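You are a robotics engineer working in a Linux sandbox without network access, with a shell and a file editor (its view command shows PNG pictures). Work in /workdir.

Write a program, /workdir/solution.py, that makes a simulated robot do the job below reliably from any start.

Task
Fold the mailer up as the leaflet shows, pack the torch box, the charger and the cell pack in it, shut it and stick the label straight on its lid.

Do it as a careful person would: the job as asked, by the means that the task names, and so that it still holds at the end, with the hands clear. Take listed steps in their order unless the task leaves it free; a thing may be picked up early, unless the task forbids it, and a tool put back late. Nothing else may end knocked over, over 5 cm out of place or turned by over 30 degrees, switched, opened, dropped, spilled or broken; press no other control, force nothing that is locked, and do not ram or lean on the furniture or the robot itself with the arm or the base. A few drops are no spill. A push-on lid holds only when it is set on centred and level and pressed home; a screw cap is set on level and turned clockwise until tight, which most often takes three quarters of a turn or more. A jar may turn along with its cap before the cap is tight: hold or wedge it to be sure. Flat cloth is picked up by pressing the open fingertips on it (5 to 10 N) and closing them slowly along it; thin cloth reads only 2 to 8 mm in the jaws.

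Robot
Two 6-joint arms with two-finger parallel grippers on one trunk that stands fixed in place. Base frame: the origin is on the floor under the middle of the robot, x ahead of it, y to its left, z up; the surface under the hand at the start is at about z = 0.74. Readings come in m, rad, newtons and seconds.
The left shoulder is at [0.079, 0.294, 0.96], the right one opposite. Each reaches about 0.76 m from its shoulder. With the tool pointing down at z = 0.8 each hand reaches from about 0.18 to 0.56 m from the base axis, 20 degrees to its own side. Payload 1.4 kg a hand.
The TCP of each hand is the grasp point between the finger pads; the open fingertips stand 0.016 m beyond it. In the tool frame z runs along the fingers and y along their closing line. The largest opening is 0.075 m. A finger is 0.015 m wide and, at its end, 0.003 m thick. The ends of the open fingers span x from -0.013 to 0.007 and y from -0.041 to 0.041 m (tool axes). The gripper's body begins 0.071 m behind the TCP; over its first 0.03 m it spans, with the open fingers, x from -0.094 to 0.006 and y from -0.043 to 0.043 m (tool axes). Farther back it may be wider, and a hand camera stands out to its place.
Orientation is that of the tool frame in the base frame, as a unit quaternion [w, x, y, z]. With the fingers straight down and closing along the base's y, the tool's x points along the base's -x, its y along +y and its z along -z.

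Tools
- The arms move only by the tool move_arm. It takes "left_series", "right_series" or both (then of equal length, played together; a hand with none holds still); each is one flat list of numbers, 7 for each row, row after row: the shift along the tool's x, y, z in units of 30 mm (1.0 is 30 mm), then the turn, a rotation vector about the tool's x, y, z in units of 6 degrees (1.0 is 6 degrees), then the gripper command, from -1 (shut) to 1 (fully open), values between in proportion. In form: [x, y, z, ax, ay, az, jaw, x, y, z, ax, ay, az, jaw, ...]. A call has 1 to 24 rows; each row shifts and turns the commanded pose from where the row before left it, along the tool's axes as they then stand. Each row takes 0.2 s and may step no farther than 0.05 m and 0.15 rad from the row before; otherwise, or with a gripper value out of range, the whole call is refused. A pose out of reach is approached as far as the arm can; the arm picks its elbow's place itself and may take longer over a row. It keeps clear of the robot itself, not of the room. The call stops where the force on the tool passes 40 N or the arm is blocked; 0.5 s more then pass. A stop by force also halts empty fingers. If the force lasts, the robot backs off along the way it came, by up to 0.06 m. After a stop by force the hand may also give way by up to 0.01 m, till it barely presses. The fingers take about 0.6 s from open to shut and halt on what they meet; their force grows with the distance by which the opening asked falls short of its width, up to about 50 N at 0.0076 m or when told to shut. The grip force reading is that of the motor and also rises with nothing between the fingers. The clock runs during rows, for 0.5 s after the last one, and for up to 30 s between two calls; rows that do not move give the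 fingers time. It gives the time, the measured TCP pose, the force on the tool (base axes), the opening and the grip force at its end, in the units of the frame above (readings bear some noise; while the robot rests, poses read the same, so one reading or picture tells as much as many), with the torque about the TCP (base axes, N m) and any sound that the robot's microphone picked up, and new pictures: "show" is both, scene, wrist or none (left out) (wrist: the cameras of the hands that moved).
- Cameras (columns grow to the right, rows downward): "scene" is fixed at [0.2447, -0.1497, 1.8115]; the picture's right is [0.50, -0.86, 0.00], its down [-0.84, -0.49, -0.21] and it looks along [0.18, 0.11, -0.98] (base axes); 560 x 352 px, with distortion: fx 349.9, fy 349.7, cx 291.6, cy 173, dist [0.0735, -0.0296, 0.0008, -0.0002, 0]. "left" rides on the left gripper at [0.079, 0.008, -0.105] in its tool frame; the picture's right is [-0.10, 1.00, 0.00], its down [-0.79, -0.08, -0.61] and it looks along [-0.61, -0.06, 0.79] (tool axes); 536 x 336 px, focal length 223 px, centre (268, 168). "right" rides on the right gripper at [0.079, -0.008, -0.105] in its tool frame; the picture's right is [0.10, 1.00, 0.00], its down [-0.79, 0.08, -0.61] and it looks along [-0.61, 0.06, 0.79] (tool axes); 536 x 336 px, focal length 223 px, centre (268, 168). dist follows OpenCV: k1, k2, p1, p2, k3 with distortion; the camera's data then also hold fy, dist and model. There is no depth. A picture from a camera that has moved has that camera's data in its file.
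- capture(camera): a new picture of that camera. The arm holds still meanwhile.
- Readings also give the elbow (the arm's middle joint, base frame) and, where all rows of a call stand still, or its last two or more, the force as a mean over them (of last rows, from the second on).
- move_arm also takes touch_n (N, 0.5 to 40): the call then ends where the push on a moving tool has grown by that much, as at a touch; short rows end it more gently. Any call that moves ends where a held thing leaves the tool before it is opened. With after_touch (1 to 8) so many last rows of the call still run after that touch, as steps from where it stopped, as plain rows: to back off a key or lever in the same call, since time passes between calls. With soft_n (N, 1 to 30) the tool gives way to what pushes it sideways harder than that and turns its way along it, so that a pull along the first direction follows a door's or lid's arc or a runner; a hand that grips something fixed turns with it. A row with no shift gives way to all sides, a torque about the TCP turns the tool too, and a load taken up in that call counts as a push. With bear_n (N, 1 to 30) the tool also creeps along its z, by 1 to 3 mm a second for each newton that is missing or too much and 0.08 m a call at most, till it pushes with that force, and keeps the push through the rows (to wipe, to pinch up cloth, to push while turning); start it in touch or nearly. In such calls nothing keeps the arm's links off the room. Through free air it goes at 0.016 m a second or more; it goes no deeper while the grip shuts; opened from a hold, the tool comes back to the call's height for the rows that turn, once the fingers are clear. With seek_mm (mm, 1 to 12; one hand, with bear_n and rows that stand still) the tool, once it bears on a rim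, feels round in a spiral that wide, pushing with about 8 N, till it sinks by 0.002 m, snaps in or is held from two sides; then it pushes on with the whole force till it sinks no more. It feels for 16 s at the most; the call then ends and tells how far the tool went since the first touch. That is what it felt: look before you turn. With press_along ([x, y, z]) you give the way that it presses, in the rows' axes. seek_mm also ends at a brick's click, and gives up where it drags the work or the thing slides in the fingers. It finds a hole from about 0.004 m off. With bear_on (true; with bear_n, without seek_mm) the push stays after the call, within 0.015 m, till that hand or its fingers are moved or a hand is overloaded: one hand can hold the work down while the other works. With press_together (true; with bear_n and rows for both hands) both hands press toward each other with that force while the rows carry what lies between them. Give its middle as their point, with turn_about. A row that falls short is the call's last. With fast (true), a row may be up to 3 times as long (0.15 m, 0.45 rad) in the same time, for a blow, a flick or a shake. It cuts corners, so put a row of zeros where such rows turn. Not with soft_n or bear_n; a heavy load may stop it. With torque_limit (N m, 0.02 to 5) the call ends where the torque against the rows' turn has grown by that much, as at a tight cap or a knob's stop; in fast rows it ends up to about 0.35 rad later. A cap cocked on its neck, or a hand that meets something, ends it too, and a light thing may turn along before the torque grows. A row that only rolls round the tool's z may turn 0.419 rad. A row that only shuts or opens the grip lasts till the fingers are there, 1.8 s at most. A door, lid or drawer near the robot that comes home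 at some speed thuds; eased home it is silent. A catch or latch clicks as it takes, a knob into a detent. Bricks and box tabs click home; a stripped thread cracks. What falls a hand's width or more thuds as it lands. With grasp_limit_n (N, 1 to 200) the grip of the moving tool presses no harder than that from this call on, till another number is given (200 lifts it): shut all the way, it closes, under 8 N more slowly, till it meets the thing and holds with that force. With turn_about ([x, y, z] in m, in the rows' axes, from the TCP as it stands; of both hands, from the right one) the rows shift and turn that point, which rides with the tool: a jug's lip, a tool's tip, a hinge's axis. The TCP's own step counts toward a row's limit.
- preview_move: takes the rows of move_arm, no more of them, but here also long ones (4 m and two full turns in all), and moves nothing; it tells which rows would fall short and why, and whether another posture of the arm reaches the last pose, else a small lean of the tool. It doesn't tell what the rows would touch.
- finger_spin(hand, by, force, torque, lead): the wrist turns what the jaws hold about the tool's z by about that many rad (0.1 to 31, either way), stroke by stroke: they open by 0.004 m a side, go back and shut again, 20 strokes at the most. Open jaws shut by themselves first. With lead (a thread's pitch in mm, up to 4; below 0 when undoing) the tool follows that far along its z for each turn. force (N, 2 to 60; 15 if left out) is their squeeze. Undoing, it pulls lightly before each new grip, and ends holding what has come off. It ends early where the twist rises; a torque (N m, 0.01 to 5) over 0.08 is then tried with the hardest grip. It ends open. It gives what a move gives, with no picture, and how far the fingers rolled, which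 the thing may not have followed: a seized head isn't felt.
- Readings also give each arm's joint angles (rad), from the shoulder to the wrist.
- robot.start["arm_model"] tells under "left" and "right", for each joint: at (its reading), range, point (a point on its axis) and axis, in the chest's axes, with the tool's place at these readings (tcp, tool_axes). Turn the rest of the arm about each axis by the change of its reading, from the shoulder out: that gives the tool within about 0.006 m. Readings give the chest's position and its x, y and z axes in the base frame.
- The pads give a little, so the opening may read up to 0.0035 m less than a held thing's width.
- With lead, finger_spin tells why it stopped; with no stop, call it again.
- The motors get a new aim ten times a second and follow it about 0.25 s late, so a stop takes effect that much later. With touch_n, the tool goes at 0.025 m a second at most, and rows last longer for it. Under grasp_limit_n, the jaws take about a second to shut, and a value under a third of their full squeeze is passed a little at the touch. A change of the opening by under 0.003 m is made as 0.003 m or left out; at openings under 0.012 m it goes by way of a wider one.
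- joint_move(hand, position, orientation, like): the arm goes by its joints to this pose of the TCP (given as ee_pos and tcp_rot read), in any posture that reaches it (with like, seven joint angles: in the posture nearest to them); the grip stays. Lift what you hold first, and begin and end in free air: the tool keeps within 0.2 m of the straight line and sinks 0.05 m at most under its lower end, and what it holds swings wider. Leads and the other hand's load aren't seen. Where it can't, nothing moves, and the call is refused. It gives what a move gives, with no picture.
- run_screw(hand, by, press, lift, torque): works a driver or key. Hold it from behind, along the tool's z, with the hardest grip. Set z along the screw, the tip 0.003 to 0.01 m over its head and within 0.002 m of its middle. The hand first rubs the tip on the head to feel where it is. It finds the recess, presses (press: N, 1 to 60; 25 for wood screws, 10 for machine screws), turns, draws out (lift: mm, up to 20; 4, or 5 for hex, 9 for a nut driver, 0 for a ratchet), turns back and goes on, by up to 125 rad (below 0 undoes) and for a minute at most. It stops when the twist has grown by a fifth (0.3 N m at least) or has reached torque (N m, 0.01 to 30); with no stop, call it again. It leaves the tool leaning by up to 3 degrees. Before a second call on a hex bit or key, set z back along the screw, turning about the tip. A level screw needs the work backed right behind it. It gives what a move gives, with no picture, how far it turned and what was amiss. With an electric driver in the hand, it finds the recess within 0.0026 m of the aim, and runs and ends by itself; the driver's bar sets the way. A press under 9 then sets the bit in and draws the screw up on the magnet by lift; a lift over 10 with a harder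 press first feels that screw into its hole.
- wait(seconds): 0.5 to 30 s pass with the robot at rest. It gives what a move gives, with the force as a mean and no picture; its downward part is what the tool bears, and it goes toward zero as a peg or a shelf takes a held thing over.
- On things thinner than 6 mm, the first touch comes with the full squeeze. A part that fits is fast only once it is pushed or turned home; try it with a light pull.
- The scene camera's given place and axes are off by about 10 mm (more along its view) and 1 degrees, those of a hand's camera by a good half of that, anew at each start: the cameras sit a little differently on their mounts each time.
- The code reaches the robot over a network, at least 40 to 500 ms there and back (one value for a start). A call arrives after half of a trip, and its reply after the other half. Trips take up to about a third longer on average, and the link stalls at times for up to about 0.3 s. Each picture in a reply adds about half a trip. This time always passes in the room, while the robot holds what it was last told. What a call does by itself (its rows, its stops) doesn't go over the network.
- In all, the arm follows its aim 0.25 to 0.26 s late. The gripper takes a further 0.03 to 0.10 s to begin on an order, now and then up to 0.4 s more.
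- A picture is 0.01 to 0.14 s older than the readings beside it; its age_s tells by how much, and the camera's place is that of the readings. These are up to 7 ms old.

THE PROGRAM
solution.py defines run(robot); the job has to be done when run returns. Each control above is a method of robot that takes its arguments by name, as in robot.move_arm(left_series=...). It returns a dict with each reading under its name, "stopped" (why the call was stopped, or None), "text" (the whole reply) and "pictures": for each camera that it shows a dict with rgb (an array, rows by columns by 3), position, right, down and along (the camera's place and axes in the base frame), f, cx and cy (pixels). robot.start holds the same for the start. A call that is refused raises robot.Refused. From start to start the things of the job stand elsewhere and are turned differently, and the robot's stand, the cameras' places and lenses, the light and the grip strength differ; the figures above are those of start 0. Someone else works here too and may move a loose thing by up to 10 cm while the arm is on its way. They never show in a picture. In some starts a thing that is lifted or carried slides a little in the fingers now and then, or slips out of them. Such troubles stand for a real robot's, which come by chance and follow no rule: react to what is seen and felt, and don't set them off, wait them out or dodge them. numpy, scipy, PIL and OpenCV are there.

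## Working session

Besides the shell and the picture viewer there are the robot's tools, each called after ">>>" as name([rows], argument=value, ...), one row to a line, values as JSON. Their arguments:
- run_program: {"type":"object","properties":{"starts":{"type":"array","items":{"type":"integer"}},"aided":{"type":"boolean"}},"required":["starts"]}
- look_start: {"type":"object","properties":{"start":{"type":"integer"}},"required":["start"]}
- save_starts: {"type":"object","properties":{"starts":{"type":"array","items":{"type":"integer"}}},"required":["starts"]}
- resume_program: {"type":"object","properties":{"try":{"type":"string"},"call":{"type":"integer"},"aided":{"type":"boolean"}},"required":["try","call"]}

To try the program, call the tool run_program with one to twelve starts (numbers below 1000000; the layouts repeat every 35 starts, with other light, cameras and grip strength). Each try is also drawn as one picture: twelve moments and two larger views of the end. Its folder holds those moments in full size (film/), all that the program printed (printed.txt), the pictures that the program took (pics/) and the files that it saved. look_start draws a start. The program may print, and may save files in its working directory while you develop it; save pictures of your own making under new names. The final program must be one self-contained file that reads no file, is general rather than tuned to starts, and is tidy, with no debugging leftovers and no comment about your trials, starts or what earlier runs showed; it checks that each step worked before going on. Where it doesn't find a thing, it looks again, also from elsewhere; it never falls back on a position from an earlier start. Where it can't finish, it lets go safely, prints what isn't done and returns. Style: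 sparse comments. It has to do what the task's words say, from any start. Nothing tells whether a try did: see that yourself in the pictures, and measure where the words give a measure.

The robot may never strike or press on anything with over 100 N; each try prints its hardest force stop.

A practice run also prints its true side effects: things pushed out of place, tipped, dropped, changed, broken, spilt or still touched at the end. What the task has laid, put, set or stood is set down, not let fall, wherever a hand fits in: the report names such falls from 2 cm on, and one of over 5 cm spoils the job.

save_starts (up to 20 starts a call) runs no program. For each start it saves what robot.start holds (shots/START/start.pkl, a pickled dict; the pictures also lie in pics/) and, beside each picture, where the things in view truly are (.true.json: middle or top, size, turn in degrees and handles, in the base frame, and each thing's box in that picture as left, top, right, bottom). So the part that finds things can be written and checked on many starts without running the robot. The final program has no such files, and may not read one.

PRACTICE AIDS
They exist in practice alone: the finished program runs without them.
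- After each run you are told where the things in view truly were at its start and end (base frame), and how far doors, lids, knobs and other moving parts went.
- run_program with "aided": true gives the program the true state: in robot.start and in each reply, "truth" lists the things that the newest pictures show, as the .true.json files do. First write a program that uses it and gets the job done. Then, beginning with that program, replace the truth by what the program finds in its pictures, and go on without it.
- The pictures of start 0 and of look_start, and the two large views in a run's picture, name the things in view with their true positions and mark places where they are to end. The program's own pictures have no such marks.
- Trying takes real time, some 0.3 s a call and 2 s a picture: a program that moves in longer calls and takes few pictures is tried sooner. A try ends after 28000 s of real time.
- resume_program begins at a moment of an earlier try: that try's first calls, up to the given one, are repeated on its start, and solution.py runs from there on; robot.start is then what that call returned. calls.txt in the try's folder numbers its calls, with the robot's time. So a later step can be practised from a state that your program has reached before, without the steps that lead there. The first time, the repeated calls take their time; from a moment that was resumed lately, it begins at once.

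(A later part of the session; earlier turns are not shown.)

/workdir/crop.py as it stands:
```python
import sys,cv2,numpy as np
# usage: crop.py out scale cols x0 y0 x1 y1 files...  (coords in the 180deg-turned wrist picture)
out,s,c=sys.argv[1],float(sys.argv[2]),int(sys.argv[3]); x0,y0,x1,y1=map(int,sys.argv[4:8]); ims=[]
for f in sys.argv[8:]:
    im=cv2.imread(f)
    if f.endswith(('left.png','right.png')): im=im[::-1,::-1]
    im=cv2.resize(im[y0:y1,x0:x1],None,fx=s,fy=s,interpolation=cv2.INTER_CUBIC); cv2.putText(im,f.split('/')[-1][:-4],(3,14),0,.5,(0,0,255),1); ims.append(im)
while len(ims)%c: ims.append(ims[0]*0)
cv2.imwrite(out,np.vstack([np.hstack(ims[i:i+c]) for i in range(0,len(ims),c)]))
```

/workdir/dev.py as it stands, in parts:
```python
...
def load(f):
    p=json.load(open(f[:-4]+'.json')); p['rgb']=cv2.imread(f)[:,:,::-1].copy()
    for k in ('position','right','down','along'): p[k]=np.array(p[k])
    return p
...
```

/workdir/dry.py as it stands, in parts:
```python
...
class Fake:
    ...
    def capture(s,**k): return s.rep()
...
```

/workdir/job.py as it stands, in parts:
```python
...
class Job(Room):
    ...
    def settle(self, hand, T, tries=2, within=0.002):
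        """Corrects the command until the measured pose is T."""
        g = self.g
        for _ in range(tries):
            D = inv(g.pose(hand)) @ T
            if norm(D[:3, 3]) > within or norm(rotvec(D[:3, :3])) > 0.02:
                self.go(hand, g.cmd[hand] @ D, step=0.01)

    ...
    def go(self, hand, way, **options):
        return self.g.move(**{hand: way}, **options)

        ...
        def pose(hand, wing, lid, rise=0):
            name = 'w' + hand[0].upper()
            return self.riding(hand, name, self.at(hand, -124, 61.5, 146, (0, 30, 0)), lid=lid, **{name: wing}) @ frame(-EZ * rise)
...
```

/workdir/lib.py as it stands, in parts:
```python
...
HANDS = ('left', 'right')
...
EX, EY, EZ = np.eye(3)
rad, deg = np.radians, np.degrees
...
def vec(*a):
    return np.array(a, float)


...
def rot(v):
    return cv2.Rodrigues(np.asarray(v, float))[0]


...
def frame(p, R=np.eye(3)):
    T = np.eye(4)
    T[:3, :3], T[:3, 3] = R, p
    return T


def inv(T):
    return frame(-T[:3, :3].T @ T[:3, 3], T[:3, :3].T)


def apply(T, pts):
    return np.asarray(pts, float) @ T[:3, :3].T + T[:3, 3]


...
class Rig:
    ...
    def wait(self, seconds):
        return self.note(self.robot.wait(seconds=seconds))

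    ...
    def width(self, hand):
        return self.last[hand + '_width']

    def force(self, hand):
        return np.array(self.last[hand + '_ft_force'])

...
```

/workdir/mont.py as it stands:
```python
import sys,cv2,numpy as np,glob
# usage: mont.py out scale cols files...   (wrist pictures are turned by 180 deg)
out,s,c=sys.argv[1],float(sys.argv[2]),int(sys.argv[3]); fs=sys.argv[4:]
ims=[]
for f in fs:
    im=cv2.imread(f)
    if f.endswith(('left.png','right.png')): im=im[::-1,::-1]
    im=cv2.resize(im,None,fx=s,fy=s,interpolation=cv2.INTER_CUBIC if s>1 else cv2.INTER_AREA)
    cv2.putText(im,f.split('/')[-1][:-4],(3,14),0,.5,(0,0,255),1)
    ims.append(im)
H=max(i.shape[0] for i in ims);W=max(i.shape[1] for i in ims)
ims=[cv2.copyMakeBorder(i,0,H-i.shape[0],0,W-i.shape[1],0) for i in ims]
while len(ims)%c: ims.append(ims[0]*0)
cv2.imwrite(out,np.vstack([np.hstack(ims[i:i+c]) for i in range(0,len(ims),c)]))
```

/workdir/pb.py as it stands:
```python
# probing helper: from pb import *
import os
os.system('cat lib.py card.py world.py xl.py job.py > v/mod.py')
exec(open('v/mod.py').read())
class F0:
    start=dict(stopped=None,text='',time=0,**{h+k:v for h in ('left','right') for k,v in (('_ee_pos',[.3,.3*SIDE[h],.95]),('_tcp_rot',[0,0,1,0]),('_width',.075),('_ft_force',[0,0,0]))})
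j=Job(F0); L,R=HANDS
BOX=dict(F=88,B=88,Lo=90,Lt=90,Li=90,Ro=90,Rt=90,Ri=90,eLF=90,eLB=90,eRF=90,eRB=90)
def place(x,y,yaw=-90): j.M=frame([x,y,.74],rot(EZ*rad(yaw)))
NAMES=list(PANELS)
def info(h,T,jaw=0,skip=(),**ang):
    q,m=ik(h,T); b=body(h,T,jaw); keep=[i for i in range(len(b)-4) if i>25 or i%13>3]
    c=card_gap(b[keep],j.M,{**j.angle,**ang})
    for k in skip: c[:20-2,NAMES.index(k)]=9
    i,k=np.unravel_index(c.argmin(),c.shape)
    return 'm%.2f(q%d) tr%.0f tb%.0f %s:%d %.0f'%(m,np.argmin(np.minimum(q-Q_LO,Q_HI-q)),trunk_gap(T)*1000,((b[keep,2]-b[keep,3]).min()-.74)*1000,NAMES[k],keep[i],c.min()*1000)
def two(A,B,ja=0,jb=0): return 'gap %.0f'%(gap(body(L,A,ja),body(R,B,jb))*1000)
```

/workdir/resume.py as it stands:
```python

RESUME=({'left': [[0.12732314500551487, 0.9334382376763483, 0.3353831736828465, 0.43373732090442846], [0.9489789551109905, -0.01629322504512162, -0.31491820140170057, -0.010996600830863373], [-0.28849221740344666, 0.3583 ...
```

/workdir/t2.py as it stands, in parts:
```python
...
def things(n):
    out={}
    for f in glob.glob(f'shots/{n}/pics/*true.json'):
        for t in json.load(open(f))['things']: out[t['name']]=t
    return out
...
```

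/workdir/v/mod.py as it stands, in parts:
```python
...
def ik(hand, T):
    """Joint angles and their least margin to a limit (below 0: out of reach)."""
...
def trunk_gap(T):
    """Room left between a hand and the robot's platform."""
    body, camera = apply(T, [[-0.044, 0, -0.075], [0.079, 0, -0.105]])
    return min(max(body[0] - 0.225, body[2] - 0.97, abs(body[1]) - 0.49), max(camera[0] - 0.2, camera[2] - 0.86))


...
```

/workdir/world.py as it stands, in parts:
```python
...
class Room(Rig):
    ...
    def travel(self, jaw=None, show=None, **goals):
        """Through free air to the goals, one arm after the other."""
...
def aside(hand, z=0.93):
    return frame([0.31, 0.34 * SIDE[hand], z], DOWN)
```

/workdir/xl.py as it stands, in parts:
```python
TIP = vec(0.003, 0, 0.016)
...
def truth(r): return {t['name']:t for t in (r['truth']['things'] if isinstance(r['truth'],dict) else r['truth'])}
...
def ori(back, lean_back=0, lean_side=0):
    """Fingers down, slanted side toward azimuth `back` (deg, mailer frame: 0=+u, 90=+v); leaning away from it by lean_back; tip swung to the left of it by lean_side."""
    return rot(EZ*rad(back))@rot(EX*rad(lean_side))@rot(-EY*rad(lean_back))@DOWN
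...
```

View /workdir/v/m.png

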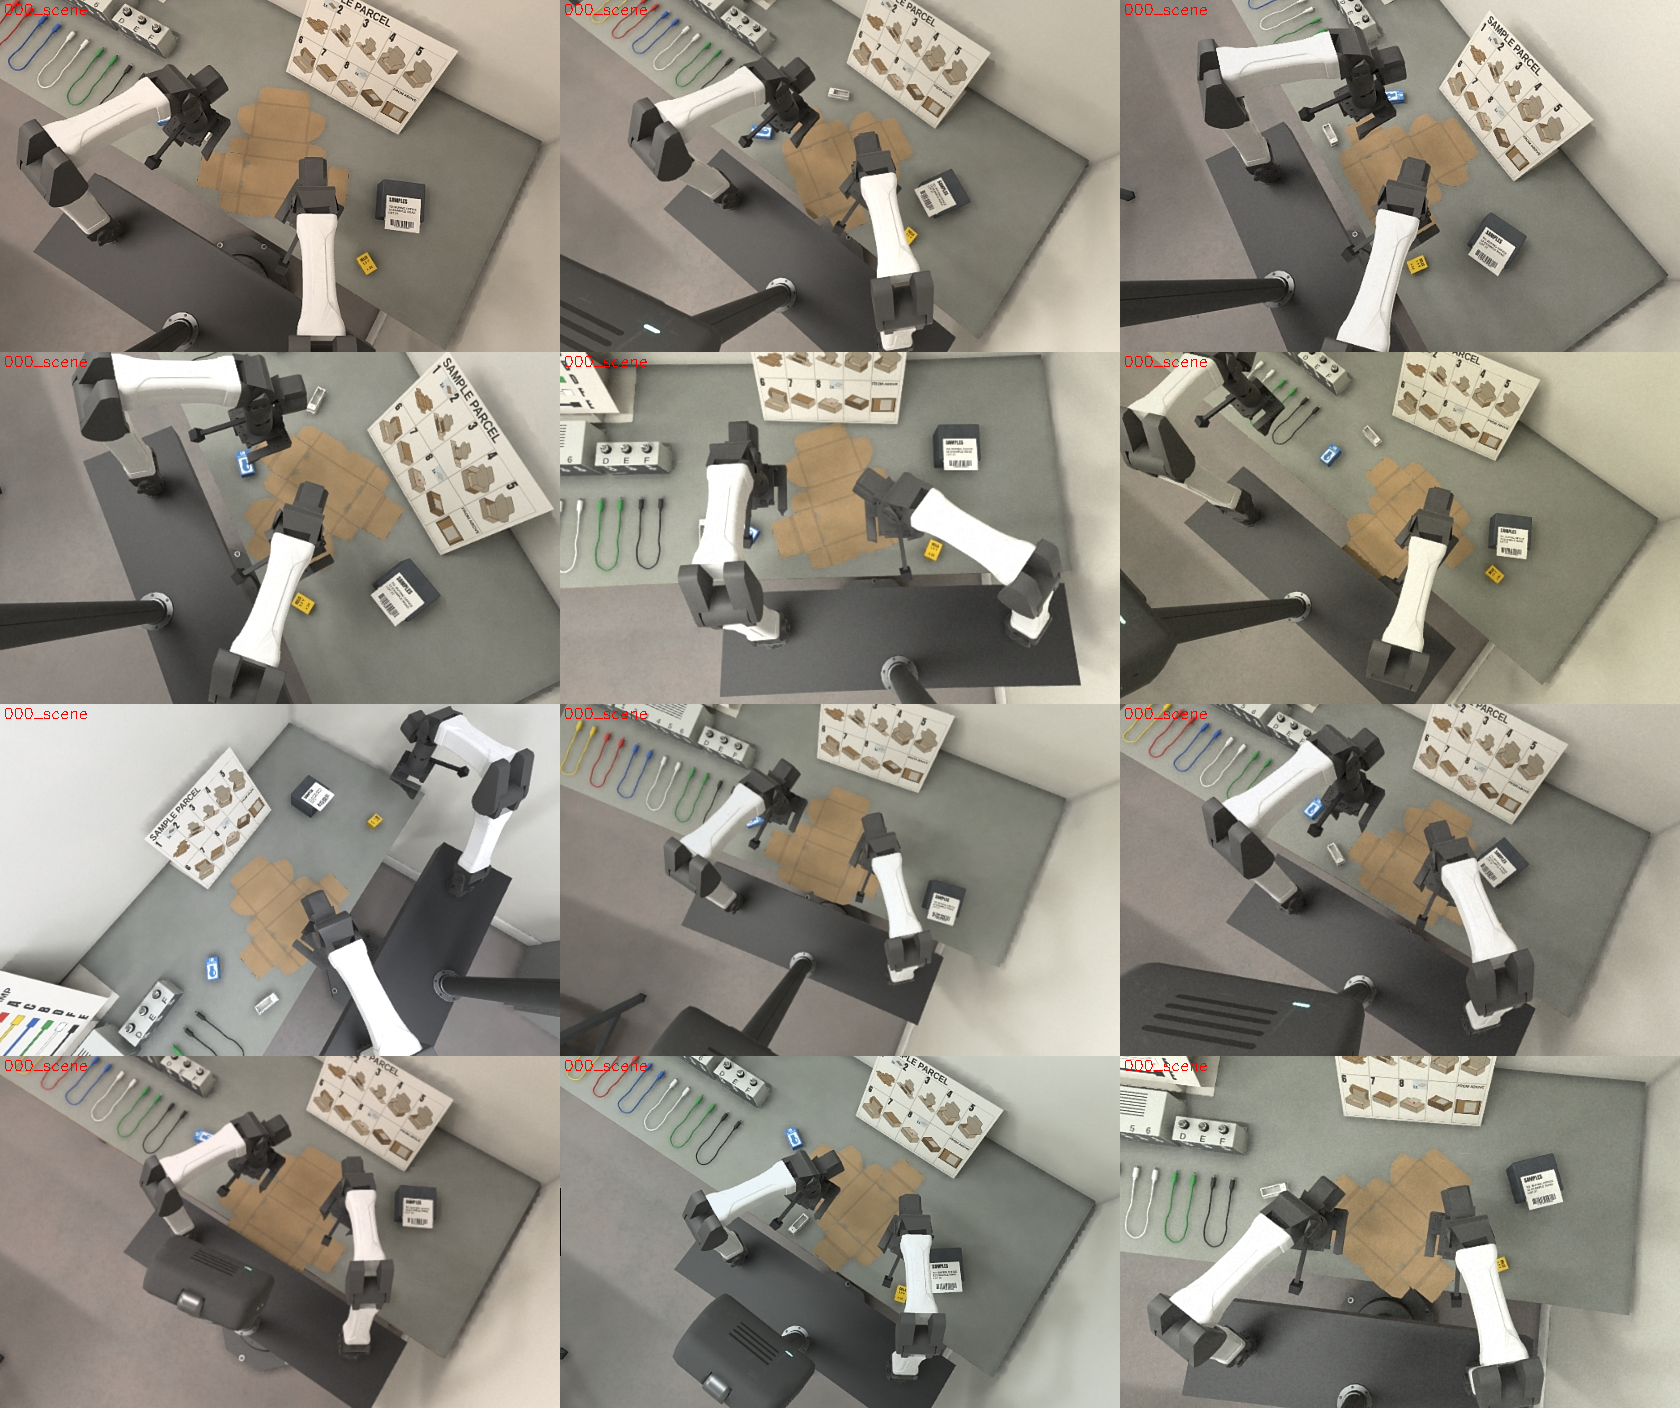

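View /workdir/v/m2.png

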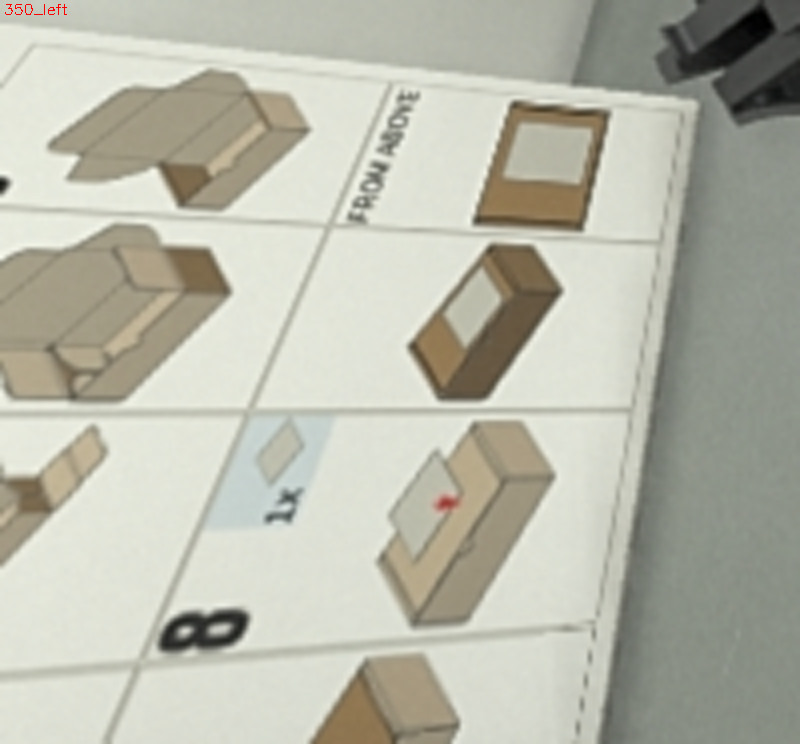

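```bash
cd /workdir && cat >> job.py <<'E'

    def label_grip(self, P, v, z, pitch=25, u=0, lean=0, back=0):
        R = ori(back, lean, (90 - pitch) * (1 if back == 0 else -1))
        return P @ frame(vec(u, v, z) / 1000 - R @ TIP, R)

    def take_label(self):
        g, R = self.g, 'right'
        P = self.things['feeder'] @ frame(-EY * 0.0235)
        at = lambda v, z, pitch=25: self.label_grip(P, v, z, pitch, back=180)
        g.travel(left=aside('left'), right=at(-85, 95), jaw=0.04)
        self.settle(R, at(-85, 95))
        self.go(R, frame(apply(P, [0, 0.03, -0.018]) - P[:3, 3]) @ g.cmd[R], step=0.01, show='both')
        self.settle(R, at(-55, 77))
        self.go(R, frame(apply(P, [0, 0.022, 0]) - P[:3, 3]) @ g.cmd[R], step=0.006, rest=1, show='both'); print(apply(inv(P) @ g.pose(R), TIP))
        self.go(R, (g.cmd[R], 0), rest=4, grasp_limit_n=20, show='both'); print(g.width(R), truth(g.last).get('label'))
        self.go(R, at(-22, 105), step=0.006, show='both'); print(truth(g.last).get('label'))
        self.go(R, at(-10, 160), step=0.01, show='both'); print(truth(g.last).get('label'))
E
cat > m2.py <<'E'

def run(robot):
    j=Job(robot); g=j.g; L,R=HANDS
    j.angle.update(F=88,B=88,Lo=90,Lt=90,Li=90,Ro=90,Rt=90,Ri=90,eLF=90,eLB=90,eRF=90,eRB=90,lid=90,wL=89,wR=89,tuck=89)
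    j.M=frame([.425,.019,.74],rot(EZ*rad(-91))); j.things={'feeder':frame([.482,-.361,.74],rot(EZ*rad(-80)))@frame(EY*.0235)}
    j.take_label()
    for pitch in (25,5,50):
        g.travel(right=j.label_grip(j.M,-40,170,pitch,u=20,back=180))
        if pitch==25: g.travel(left=j.M@frame([-.2,0,.19],ori(180,55,0)))
        g.wait(1); print(truth(robot.capture(camera='left')).get('label'),apply(g.pose(R),TIP)); robot.capture(camera='right')
    robot.capture(camera='scene')
E
python res.py 089_start1 284; ./mk.sh lib.py card.py world.py xl.py job.py m2.py resume.py; python dry.py
```

```text
737.2 737.2
built
calls 13!! call 3 ['take_label:876', 'travel:375'] {'right': 0.028} {'right': [-0.69, 0.04, 2.82, -0.67, 0.76, -2.03]}
!! call 4 ['take_label:878'] {'right': 0.059} {'right': [-0.31, 0.49, 2.99, -1.43, 0.44, -1.79]}
!! call 10 ['travel:375'] {'left': 0.004} {'left': [-0.14, 0.39, 1.47, 1.53, 0.37, -0.94]}
!! call 11 ['travel:375'] {'left': -0.259} {'left': [-0.48, 0.77, 1.15, 1.79, 0.82, -2.29]}
```

```bash
cd /workdir && cat > v/p.py <<'E'
from pb import *
import json
def things(n):
    out={}
    for c in ('scene','left','right'):
        for t in json.load(open(f'shots/{n}/pics/000_{c}.true.json'))['things']: out[t['name']]=t
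    return out
for n in range(35):
    t=things(n).get('label')
    if not t: print(n,'none'); continue
    P=frame([*t['centre'][:2],.74],rot(EZ*rad(t['yaw']))); s='%2d %.2f %.2f %4.0f '%(n,*t['centre'][:2],t['yaw'])
    for pitch in (30,45,60):
        o=[]
        for back in (0,180):
            for lean in (0,20,-20,40):
                G=j.label_grip(P,-35,75,pitch,0,lean,back)
                m=min(min(ik(R,T)[1],trunk_gap(T)*5) for T in (G,G@frame(-EZ*.04),frame(EZ*.08)@G))
                o.append((min(m,.15)-abs(lean)*1e-4,m,back,lean))
        s+=' | %.2f b%3d l%3d'%max(o)[1:]
    print(s)
E
python v/p.py
```

```text
 0 0.51 -0.35  -66  | 0.58 b  0 l  0 | 0.70 b  0 l  0 | 0.85 b  0 l  0
 1 0.48 -0.37  -77  | 0.43 b  0 l  0 | 0.58 b  0 l  0 | 0.75 b  0 l  0
 2 0.46 -0.19 -117  | 0.33 b180 l  0 | 0.44 b180 l  0 | 0.59 b180 l  0
 3 0.49 -0.21  -67  | 0.30 b  0 l  0 | 0.53 b  0 l  0 | 0.76 b  0 l  0
 4 0.51 -0.23  -78  | 0.26 b  0 l  0 | 0.50 b  0 l  0 | 0.66 b  0 l  0
 5 0.54 -0.22  -92  | 0.49 b180 l  0 | 0.72 b180 l  0 | 0.84 b180 l  0
 6 0.53 -0.38  -57  | 0.57 b  0 l  0 | 0.75 b  0 l  0 | 0.53 b  0 l  0
 7 0.65 -0.37  -94  | 0.59 b  0 l  0 | 0.62 b  0 l  0 | 0.46 b180 l  0
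 8 0.32 -0.39  -84  | -0.01 b  0 l-20 | -0.02 b  0 l-20 | 0.07 b  0 l-20
 9 0.48 -0.17 -111  | 0.46 b180 l  0 | 0.58 b180 l  0 | 0.74 b180 l  0
10 0.54 -0.27  -62  | 0.70 b  0 l  0 | 0.88 b  0 l  0 | 0.78 b  0 l  0
11 0.38 -0.28  -53  | 0.16 b  0 l-20 | 0.20 b  0 l  0 | 0.30 b  0 l  0
12 0.57 -0.43  -69  | 0.68 b  0 l  0 | 0.68 b  0 l  0 | 0.41 b  0 l  0
13 0.62 -0.34 -105  | 0.70 b180 l  0 | 0.76 b180 l  0 | 0.52 b180 l  0
14 0.47 -0.31  -77  | 0.26 b  0 l  0 | 0.47 b  0 l  0 | 0.71 b  0 l  0
15 0.45 -0.32 -117  | 0.28 b180 l  0 | 0.39 b180 l  0 | 0.54 b180 l  0
16 0.51 -0.32  -92  | 0.24 b  0 l  0 | 0.48 b  0 l  0 | 0.62 b  0 l  0
17 0.47 -0.36  -88  | 0.23 b  0 l  0 | 0.45 b  0 l  0 | 0.75 b  0 l  0
18 0.65 -0.27  -91  | 0.60 b180 l  0 | 0.63 b180 l  0 | 0.48 b  0 l  0
19 0.60 -0.28  -64  | 0.89 b  0 l  0 | 0.83 b  0 l  0 | 0.50 b  0 l  0
20 0.63 -0.29  -75  | 0.74 b  0 l  0 | 0.80 b  0 l  0 | 0.44 b  0 l  0
21 0.56 -0.39  -63  | 0.65 b  0 l  0 | 0.77 b  0 l  0 | 0.50 b  0 l  0
22 0.59 -0.22  -88  | 0.64 b180 l  0 | 0.69 b180 l  0 | 0.71 b180 l  0
23 0.56 -0.30 -121  | 0.73 b180 l  0 | 0.92 b180 l  0 | 0.62 b180 l  0
24 0.54 -0.42  -82  | 0.69 b  0 l  0 | 0.90 b  0 l  0 | 0.76 b  0 l  0
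25 0.46 -0.41 -101  | 0.40 b  0 l-20 | 0.37 b  0 l  0 | 0.65 b  0 l  0
26 0.48 -0.30  -98  | 0.21 b180 l  0 | 0.44 b180 l  0 | 0.74 b180 l  0
27 0.63 -0.16  -73  | 0.59 b  0 l  0 | 0.63 b  0 l  0 | 0.50 b180 l  0
28 0.48 -0.22  -73  | 0.22 b  0 l  0 | 0.45 b  0 l  0 | 0.75 b  0 l  0
29 0.44 -0.25  -90  | 0.24 b180 l-20 | 0.28 b180 l  0 | 0.55 b180 l  0
30 0.59 -0.10 -101  | 0.76 b180 l  0 | 0.56 b180 l  0 | 0.27 b180 l  0
31 0.36 -0.22  -53  | 0.12 b  0 l-20 | 0.20 b  0 l  0 | 0.30 b  0 l  0
32 0.56 -0.18  -56  | 0.72 b  0 l  0 | 0.94 b  0 l  0 | 0.71 b  0 l  0
33 0.62 -0.22  -68  | 0.74 b  0 l  0 | 0.82 b  0 l  0 | 0.49 b  0 l  0
34 0.52 -0.20 -118  | 0.59 b180 l  0 | 0.75 b180 l  0 | 0.64 b180 l  0
```

```bash
cd /workdir && sed -i 's/at = lambda v, z, pitch=25: self.label_grip(P, v, z, pitch, back=180)/at = lambda v, z, pitch=45: self.label_grip(P, v, z, pitch)/; s/right=at(-85, 95), jaw=0.04/right=at(-85, 105), jaw=0.045/; s/self.settle(R, at(-85, 95))/self.settle(R, at(-85, 105))/; s/\[0, 0.03, -0.018\]/[0, 0.025, -0.024]/; s/self.settle(R, at(-55, 77))/self.settle(R, at(-60, 81))/; s/\[0, 0.022, 0\]/[0, 0.026, -0.007]/' job.py && python - <<'E'
s=open('m2.py').read()
s=s.replace("for pitch in (25,5,50):","for pitch in (45,20):").replace("u=20,back=180","u=20").replace("if pitch==25: g.travel(left=j.M@frame([-.2,0,.19],ori(180,55,0)))","if pitch==45: g.travel(left=j.at(L,-110,0,110,(0,25,0)))")
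open('m2.py','w').write(s)
E
./mk.sh lib.py card.py world.py xl.py job.py m2.py resume.py; python dry.py
```

```text
built
calls 12!! call 8 ['travel:375'] {'right': -0.276} {'right': [0.92, 0.15, 2.15, 0.31, -0.61, 2.34]}
!! call 10 ['travel:375'] {'right': -0.188} {'right': [0.88, 0.15, 2.13, 0.34, -0.58, 2.25]}
!! call 12 ['travel:375'] {'right': -0.05} {'right': [1.03, 0.25, 2.48, -0.52, -0.95, 2.11]}
```

>>> resume_program(try="089_start1", call=284, aided=true)

```text
start 1: the program ran to its end; ended at 781 s after 19 calls; force stops 0; side effects: sp label is still touched; picture: runs/090_start1/film.png
truly, at the start (base frame, m): mailer middle [0.411, 0.055, 0.741], turned -83.0 degrees; torch box middle [0.312, 0.351, 0.753], turned 141.0 degrees; mailer inside top [0.415, 0.055, 0.743], turned -83.0 degrees; charger middle [0.607, 0.314, 0.751], turned 164.0 degrees; cell pack middle [0.317, -0.252, 0.752], turned -79.0 degrees; label middle [0.479, -0.366, 0.815], turned -77.0 degrees; mailer right front ear middle [0.334, -0.078, 0.741], turned to -0.0 degrees (shut 90.0, open 0.0); mailer right wall top middle [0.43, -0.109, 0.741], turned to 0.0 degrees (shut 90.0, open 0.0); mailer right inner wall middle [0.434, -0.143, 0.741], turned to 0.0 degrees (shut 90.0, open 0.0); mailer right outer wall middle [0.426, -0.075, 0.741], turned to 0.0 degrees (shut 90.0, open 0.0); mailer left front ear middle [0.306, 0.166, 0.741], turned to -0.0 degrees (shut 90.0, open 0.0); mailer front wall middle [0.319, 0.044, 0.741], turned to 0.0 degrees (shut 90.0, open 0.0); mailer left outer wall middle [0.396, 0.184, 0.741], turned to 0.0 degrees (shut 90.0, open 0.0); mailer left wall top middle [0.392, 0.218, 0.741], turned to 0.0 degrees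 (shut 90.0, open 0.0); mailer left inner wall middle [0.388, 0.252, 0.741], turned to 0.0 degrees (shut 90.0, open 0.0); mailer right back ear middle [0.517, -0.056, 0.741], turned to 0.0 degrees (shut 90.0, open 0.0)
truly, at the end (base frame, m): label middle [0.429, -0.127, 0.832], turned -116.0 degrees; mailer right wall top middle [0.42, -0.066, 0.805], turned to 89.9 degrees (shut 90.0, open 0.0); mailer left wall top middle [0.425, 0.125, 0.805], turned to 88.3 degrees (shut 90.0, open 0.0); mailer right front ear middle [0.386, -0.065, 0.772], turned to 89.5 degrees (shut 90.0, open 0.0); mailer right lid wing middle [0.42, -0.058, 0.779], turned to 89.0 degrees (shut 90.0, open 0.0); mailer right outer wall middle [0.42, -0.069, 0.773], turned to 89.6 degrees (shut 90.0, open 0.0); mailer right inner wall middle [0.42, -0.062, 0.774], turned to 89.4 degrees (shut 90.0, open 0.0); mailer left lid wing middle [0.425, 0.117, 0.779], turned to 89.0 degrees (shut 90.0, open 0.0); mailer left outer wall middle [0.425, 0.128, 0.773], turned to 89.6 degrees (shut 90.0, open 0.0); mailer left inner wall middle [0.425, 0.121, 0.774], turned to 91.0 degrees (shut 90.0, open 0.0); label feeder middle [0.454, -0.156, 0.798], turned -116.0 degrees; mailer lid middle [0.423, 0.029, 0.802], turned to 91.0 degrees (shut 90.0, open 0.0); mailer front wall middle [0.361, 0.031, 0.773], turned to 89.2 degrees (shut 90.0, open 0.0); mailer back wall middle [0.483, 0.028, 0.773], turned to 91.2 degrees (shut 90.0, open 0.0); black plug middle [0.486, 0.517, 0.746], turned -90.0 degrees; black lead middle [0.374, 0.545, 0.743]
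truly, parts that move: mailer right front ear turns from 90 (shut) to 0 (open) degrees: -0 at the start, -0 to 89.6 on the way, 89.5 at the end; mailer right wall top turns from 90 (shut) to 0 (open) degrees: 0 at the start, 0 to 90 on the way, 89.9 at the end; mailer right inner wall turns from 90 (shut) to 0 (open) degrees: 0 at the start, 0 to 98.3 on the way, 89.4 at the end; mailer right outer wall turns from 90 (shut) to 0 (open) degrees: 0 at the start, 0 to 89.6 on the way, 89.6 at the end; mailer left front ear turns from 90 (shut) to 0 (open) degrees: -0 at the start, -0 to -0 on the way, -0 at the end; mailer front wall turns from 90 (shut) to 0 (open) degrees: 0 at the start, 0 to 90.7 on the way, 89.2 at the end; mailer left outer wall turns from 90 (shut) to 0 (open) degrees: 0 at the start, 0 to 89.6 on the way, 89.6 at the end; mailer left wall top turns from 90 (shut) to 0 (open) degrees: 0 at the start, 0 to 88.3 on the way, 88.3 at the end
[-0.0016 -0.0348  0.0739]
0.0009 {'name': 'label', 'centre': [0.482, -0.361, 0.826], 'size': [0.095, 0.095, 0.0], 'yaw': -80.0, 'tilt': 0, 'foot_top_z': [0.814, 0.838]}
{'name': 'label', 'centre': [0.482, -0.361, 0.827], 'size': [0.095, 0.095, 0.0], 'yaw': -80.0, 'tilt': 0, 'foot_top_z': [0.814, 0.84]}
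{'name': 'label', 'centre': [0.47, -0.359, 0.836], 'size': [0.095, 0.095, 0.0], 'yaw': -83.0, 'tilt': 5, 'foot_top_z': [0.819, 0.853]}
   ! right hand : row 1 (row 1: joint 6 at its end (1 is at the shoulder); short by 0.023 m and 0.035 rad)
   ! right hand : row 1 (row 1: joint 6 at its end (1 is at the shoulder); short by 0.023 m and 0.035 rad)
   ! right hand : row 1 (row 1: joint 6 at its end (1 is at the shoulder); short by 0.023 m and 0.035 rad)
{'name': 'label', 'centre': [0.45, -0.154, 0.837], 'size': [0.095, 0.095, 0.0], 'yaw': -113.0, 'tilt': 34, 'foot_top_z': [0.808, 0.866]} [ 0.4271 -0.1064  0.8605]
   ! stopped in row 11 (right hand): the arm was blocked; the commanded pose is now the measured one
{'name': 'label', 'centre': [0.429, -0.127, 0.832], 'size': [0.095, 0.095, 0.0], 'yaw': -116.0, 'tilt': 23, 'foot_top_z': [0.813, 0.851]} [ 0.3925 -0.0845  0.8525]
```

```bash
cd /workdir; ls runs/090_start1/pics | grep png | tr '\n' ' '; python mont.py v/m.png 1.0 3 $(ls runs/090_start1/pics/*_right.png | head -5) $(ls runs/090_start1/pics/*_left.png | head -1)
```

```text
356_left.png 356_scene.png 359_right.png 359_scene.png 360_right.png 360_scene.png 361_right.png 361_scene.png 362_right.png 362_scene.png 363_right.png 363_scene.png 369_left.png 370_right.png 373_left.png 374_right.png 375_scene.png 
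```

View /workdir/v/m.png

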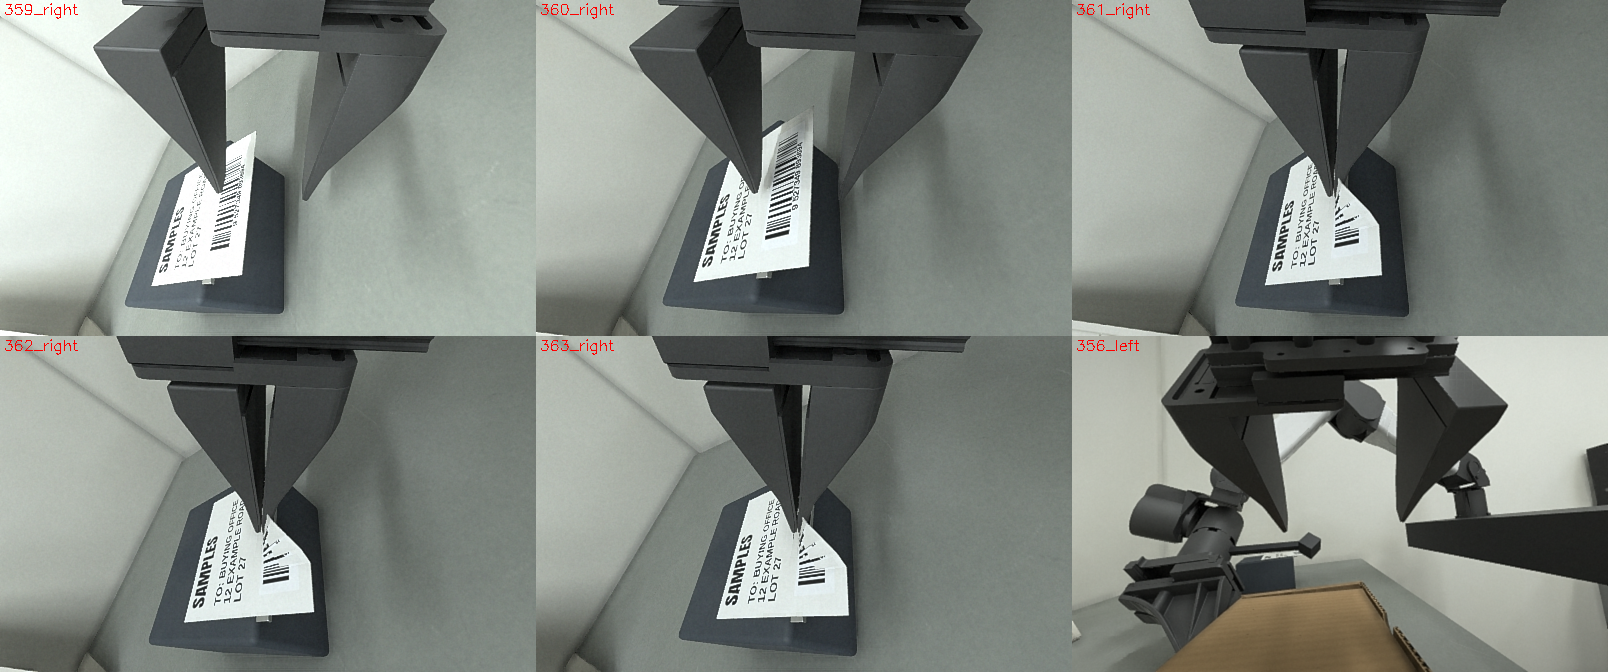

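```bash
cd /workdir && python crop.py v/m.png 3 3 100 110 320 330 runs/090_start1/pics/{359,361,363}_right.png; python mont.py v/m2.png 1.3 2 runs/090_start1/pics/{369_left,373_left,374_right,375_scene}.png
```

```text
(no output)
```

View /workdir/v/m.png

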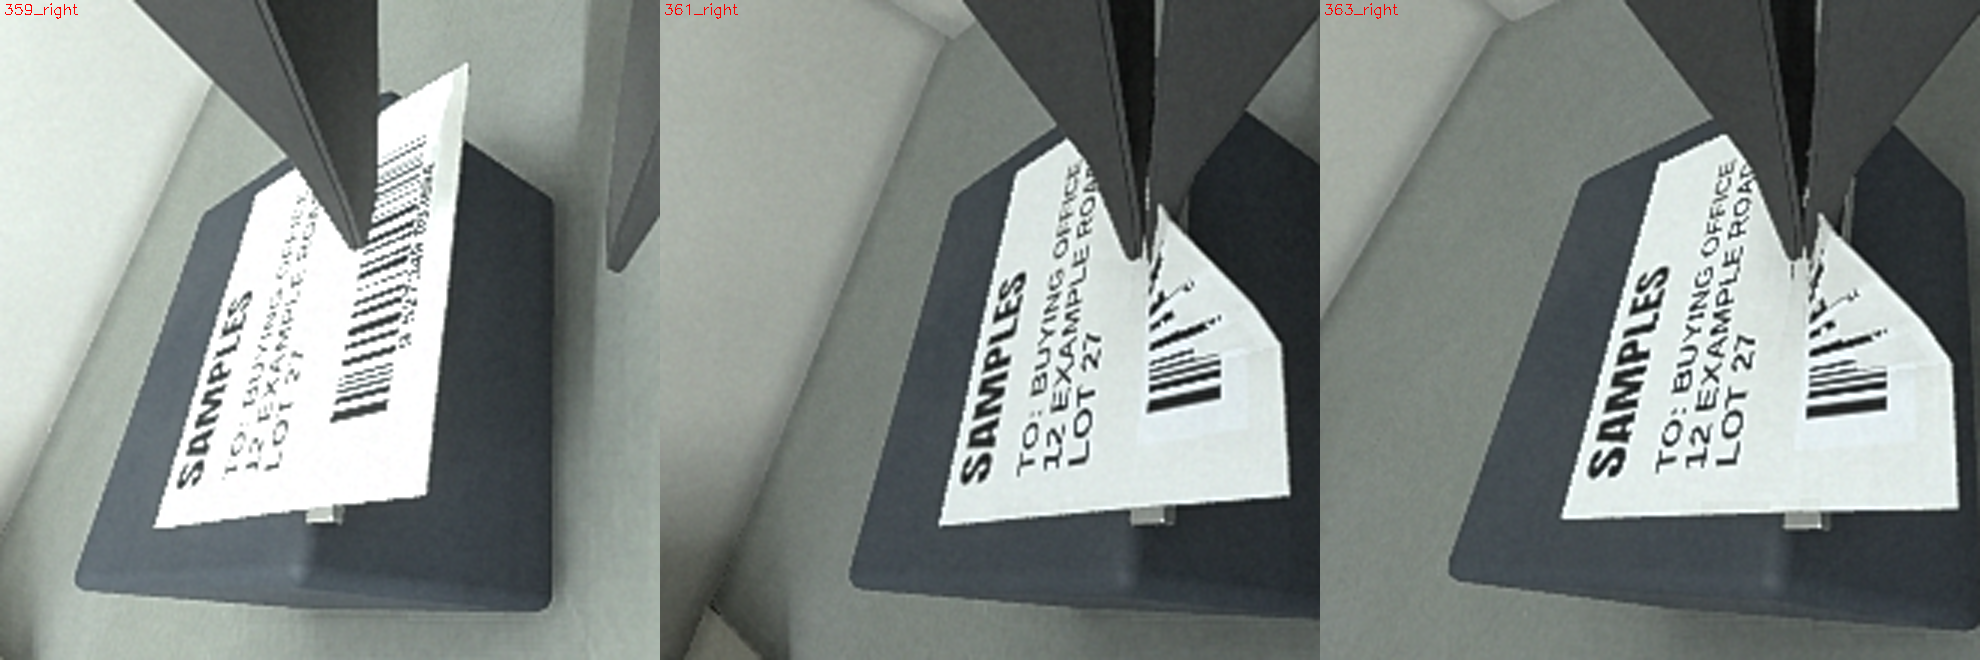

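View /workdir/v/m2.png

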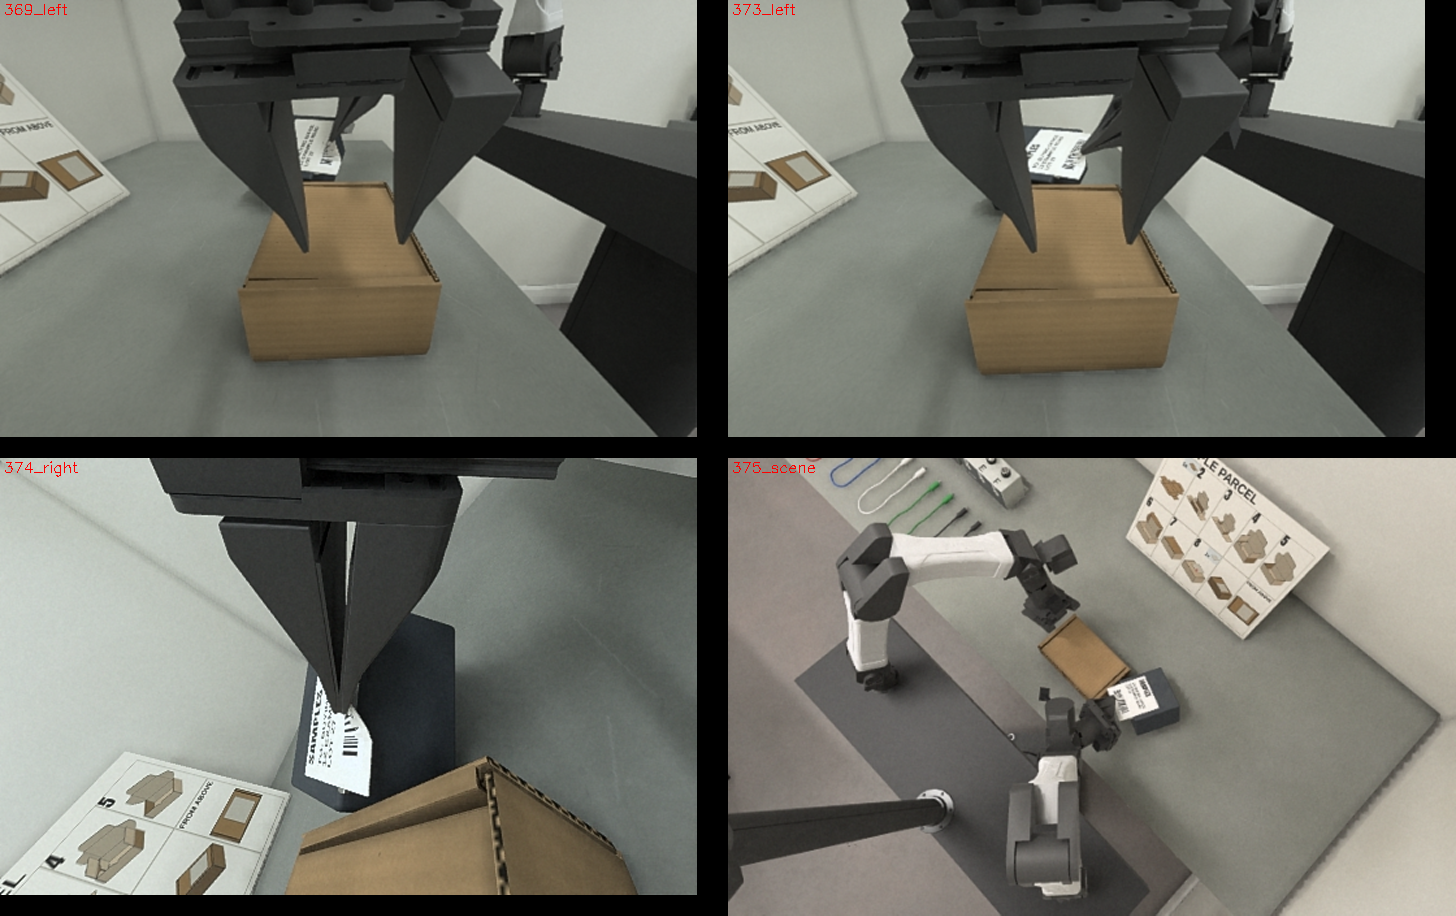

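```bash
cd /workdir && python - <<'E'
s=open('job.py').read()
a=s.index("    def take_label(self):")
s=s[:a]+'''    def take_label(self):
        g, R = self.g, 'right'
        P = self.things['feeder'] @ frame(-EY * 0.0235)
        at = lambda d, pitch=45: self.label_grip(P, -16 - d * np.cos(rad(pitch)), 76 + d * np.sin(rad(pitch)), pitch)

        def say(tag):
            t = truth(g.last).get('label', {})
            print(tag, apply(inv(P) @ g.pose(R), TIP) * 1000, 'c', apply(inv(P) @ g.cmd[R], TIP) * 1000, 'F', P[:3, :3].T @ g.force(R), '%.4f' % g.width(R), [t.get(k) for k in ('centre', 'yaw', 'tilt', 'foot_top_z')])
            return t
        g.travel(left=aside('left'), right=at(55), jaw=0.06)
        self.settle(R, at(55))
        self.go(R, g.cmd[R] @ frame(EZ * 0.042), step=0.01, rest=1, show='wrist'); say('around')
        self.go(R, (g.cmd[R], 0), rest=5, grasp_limit_n=20, show='wrist'); say('grip')
        for d in (20, 28, 36, 46, 60):
            self.go(R, at(d), step=0.004, rest=2, show='wrist'); t = say(d)
            if apply(inv(P), t['centre'])[1] < -0.004: break
        else: return
        if t['foot_top_z'][0] > 0.82: return
        self.go(R, at(13), step=0.006, rest=2, show='wrist'); say('back')
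        for v, z in ((-10, 100), (5, 108), (20, 116), (35, 125), (50, 135), (65, 150)):
            self.go(R, self.label_grip(P, v, z, 80), step=0.006, rest=2, show='wrist'); t = say((v, z))
'''
open('job.py','w').write(s)
s=open('m2.py').read()
s=s[:s.index("    for pitch in")]
open('m2.py','w').write(s)
E
./mk.sh lib.py card.py world.py xl.py job.py m2.py resume.py; python dry.py 2>&1 | tail -3
```

```text
built
calls 9
```

>>> resume_program(try="089_start1", call=284, aided=true)

```text
start 1: the program ran to its end; ended at 779 s after 15 calls; force stops 0; side effects: sp label is still touched; picture: runs/091_start1/film.png
truly, at the start (base frame, m): mailer middle [0.411, 0.055, 0.741], turned -83.0 degrees; torch box middle [0.312, 0.351, 0.753], turned 141.0 degrees; mailer inside top [0.415, 0.055, 0.743], turned -83.0 degrees; charger middle [0.607, 0.314, 0.751], turned 164.0 degrees; cell pack middle [0.317, -0.252, 0.752], turned -79.0 degrees; label middle [0.479, -0.366, 0.815], turned -77.0 degrees; mailer right front ear middle [0.334, -0.078, 0.741], turned to -0.0 degrees (shut 90.0, open 0.0); mailer right wall top middle [0.43, -0.109, 0.741], turned to 0.0 degrees (shut 90.0, open 0.0); mailer right inner wall middle [0.434, -0.143, 0.741], turned to 0.0 degrees (shut 90.0, open 0.0); mailer right outer wall middle [0.426, -0.075, 0.741], turned to 0.0 degrees (shut 90.0, open 0.0); mailer left front ear middle [0.306, 0.166, 0.741], turned to -0.0 degrees (shut 90.0, open 0.0); mailer front wall middle [0.319, 0.044, 0.741], turned to 0.0 degrees (shut 90.0, open 0.0); mailer left outer wall middle [0.396, 0.184, 0.741], turned to 0.0 degrees (shut 90.0, open 0.0); mailer left wall top middle [0.392, 0.218, 0.741], turned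 to 0.0 degrees (shut 90.0, open 0.0); mailer left inner wall middle [0.388, 0.252, 0.741], turned to 0.0 degrees (shut 90.0, open 0.0); mailer right back ear middle [0.517, -0.056, 0.741], turned to 0.0 degrees (shut 90.0, open 0.0)
truly, at the end (base frame, m): label middle [0.513, -0.357, 0.859], turned -82.0 degrees; label feeder middle [0.528, -0.355, 0.8], turned -82.0 degrees; mailer left wall top middle [0.427, 0.114, 0.805], turned to 88.3 degrees (shut 90.0, open 0.0); black lead middle [0.374, 0.545, 0.743]; mailer left inner wall middle [0.427, 0.111, 0.774], turned to 91.0 degrees (shut 90.0, open 0.0); mailer right wall top middle [0.423, -0.076, 0.805], turned to 89.9 degrees (shut 90.0, open 0.0); mailer right outer wall middle [0.423, -0.079, 0.773], turned to 89.6 degrees (shut 90.0, open 0.0); black plug middle [0.486, 0.517, 0.746], turned -90.0 degrees; mailer right inner wall middle [0.424, -0.072, 0.774], turned to 89.4 degrees (shut 90.0, open 0.0); mailer right lid wing middle [0.424, -0.068, 0.779], turned to 89.0 degrees (shut 90.0, open 0.0); mailer front wall middle [0.363, 0.02, 0.773], turned to 89.2 degrees (shut 90.0, open 0.0); mailer tuck flap middle [0.366, 0.02, 0.772], turned to 88.6 degrees (shut 90.0, open 0.0); mailer lid middle [0.426, 0.019, 0.802], turned to 91.0 degrees (shut 90.0, open 0.0); mailer back wall middle [0.486, 0.018, 0.773], turned to 91.2 degrees (shut 90.0, open 0.0)
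truly, parts that move: mailer right front ear turns from 90 (shut) to 0 (open) degrees: -0 at the start, -0 to -0 on the way, -0 at the end; mailer right wall top turns from 90 (shut) to 0 (open) degrees: 0 at the start, 0 to 89.9 on the way, 89.9 at the end; mailer right inner wall turns from 90 (shut) to 0 (open) degrees: 0 at the start, 0 to 89.4 on the way, 89.4 at the end; mailer right outer wall turns from 90 (shut) to 0 (open) degrees: 0 at the start, 0 to 89.6 on the way, 89.6 at the end; mailer left front ear turns from 90 (shut) to 0 (open) degrees: -0 at the start, -0 to -0 on the way, -0 at the end; mailer front wall turns from 90 (shut) to 0 (open) degrees: 0 at the start, 0 to 89.2 on the way, 89.2 at the end; mailer left outer wall turns from 90 (shut) to 0 (open) degrees: 0 at the start, 0 to 0 on the way, 0 at the end; mailer left wall top turns from 90 (shut) to 0 (open) degrees: 0 at the start, 0 to 88.3 on the way, 88.3 at the end
around [ -1.4183 -26.8853  85.2931] c [ -0.     -25.1924  85.1924] F [-0.2897  0.6603 -0.8   ] 0.0605 [[0.482, -0.361, 0.815], -80.0, 0, [0.814, 0.816]]
grip [ -3.3312 -29.0209  93.0478] c [ -0.     -25.1924  85.1924] F [ 0.8238 -8.5733  8.7   ] 0.0002 [[0.483, -0.36, 0.826], -81.0, 0, [0.814, 0.839]]
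20 [ -3.0482 -29.2544  93.7568] c [ -0.     -30.1421  90.1421] F [ 2.7289 -3.5275  3.    ] 0.0002 [[0.483, -0.36, 0.826], -81.0, 0, [0.814, 0.839]]
28 [ -1.8981 -30.7632  95.0767] c [  0.    -35.799  95.799] F [ 2.1892  3.7772 -2.2   ] 0.0002 [[0.482, -0.36, 0.826], -81.0, 0, [0.814, 0.839]]
36 [ -2.0512 -34.9556  95.6427] c [  0.     -41.4558 101.4558] F [ 1.6266  8.6489 -8.    ] 0.0002 [[0.478, -0.361, 0.827], -82.0, 0, [0.814, 0.839]]
46 [ -2.6367 -44.5914  96.1806] c [ -0.     -48.5269 108.5269] F [ 0.5086  8.643  -8.7   ] 0.0002 [[0.468, -0.362, 0.827], -83.0, 0, [0.814, 0.84]]
back [ -6.4481 -42.1907  92.2112] c [  0.     -25.1924  85.1924] F [ -0.7619 -19.8696  18.1   ] 0.0002 [[0.468, -0.362, 0.827], -83.0, 0, [0.814, 0.84]]
(-10, 100) [ -5.9826 -29.7151  90.6861] c [ -0. -10. 100.] F [-0.5093 -3.4642 -1.3   ] 0.0002 [[0.468, -0.362, 0.831], -83.0, 0, [0.814, 0.847]]
(5, 108) [ -6.3551 -28.4658  91.8279] c [  0.   5. 108.] F [-1.3837 -5.5439 -2.4   ] 0.0002 [[0.468, -0.362, 0.831], -83.0, 0, [0.814, 0.847]]
(20, 116) [ -6.9555 -26.8499  93.2168] c [  0.  20. 116.] F [-0.6653 -6.0768 -2.5   ] 0.0002 [[0.468, -0.362, 0.831], -83.0, 0, [0.814, 0.847]]
(35, 125) [ -5.4065 -20.7657  99.3237] c [  0.  35. 125.] F [ 0.1518 -8.3533 -6.    ] 0.0002 [[0.473, -0.363, 0.835], -82.0, 3, [0.817, 0.853]]
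(50, 135) [ -4.2737  -5.8743 114.6209] c [ -0.  50. 135.] F [-1.1168 -8.6373 -3.2   ] 0.0002 [[0.487, -0.361, 0.846], -82.0, 12, [0.823, 0.869]]
(65, 150) [ -3.5344  21.2074 136.464 ] c [  0.  65. 150.] F [-0.6537 -6.5866 -2.6   ] 0.0000 [[0.513, -0.357, 0.859], -82.0, 27, [0.828, 0.889]]
```

```bash
cd /workdir; python - <<'E'
s=open('job.py').read()
s=s.replace("at = lambda d, pitch=45: self.label_grip(P, -16 - d","at = lambda d, pitch=10: self.label_grip(P, -16 - d")
s=s.replace("g.travel(left=aside('left'), right=at(55), jaw=0.06)","g.travel(left=aside('left'), right=at(55), jaw=0.03)").replace("frame(EZ * 0.042), step=0.01","frame(EZ * 0.04), step=0.01")
a=s.index("        for d in (20, 28, 36, 46, 60):")
s=s[:a]+'''        for d in (18, 22, 26, 30, 36, 46, 60):
            self.go(R, at(d), step=0.004, rest=2, show='wrist'); t = say(d)
        self.go(R, frame(EZ * 0.04) @ at(60), step=0.006, rest=2, show='both'); t = say('up')
'''
open('job.py','w').write(s)
E
./mk.sh lib.py card.py world.py xl.py job.py m2.py resume.py; python dry.py 2>&1 | tail -5
```

```text
built
!! call 10 ['take_label:886'] {'right': -0.234} {'right': [-0.63, 0.92, 2.66, -1.77, 0.79, 1.39]}
!! call 11 ['take_label:886'] {'right': -0.251} {'right': [-0.66, 0.92, 2.69, -1.79, 0.82, 1.38]}
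!! call 12 ['take_label:886'] {'right': -0.27} {'right': [-0.7, 0.91, 2.73, -1.81, 0.86, 1.37]}
!! call 13 ['take_label:887'] {'right': -0.246} {'right': [-0.7, 0.88, 2.74, -1.78, 0.86, 1.37]}
calls 13
```

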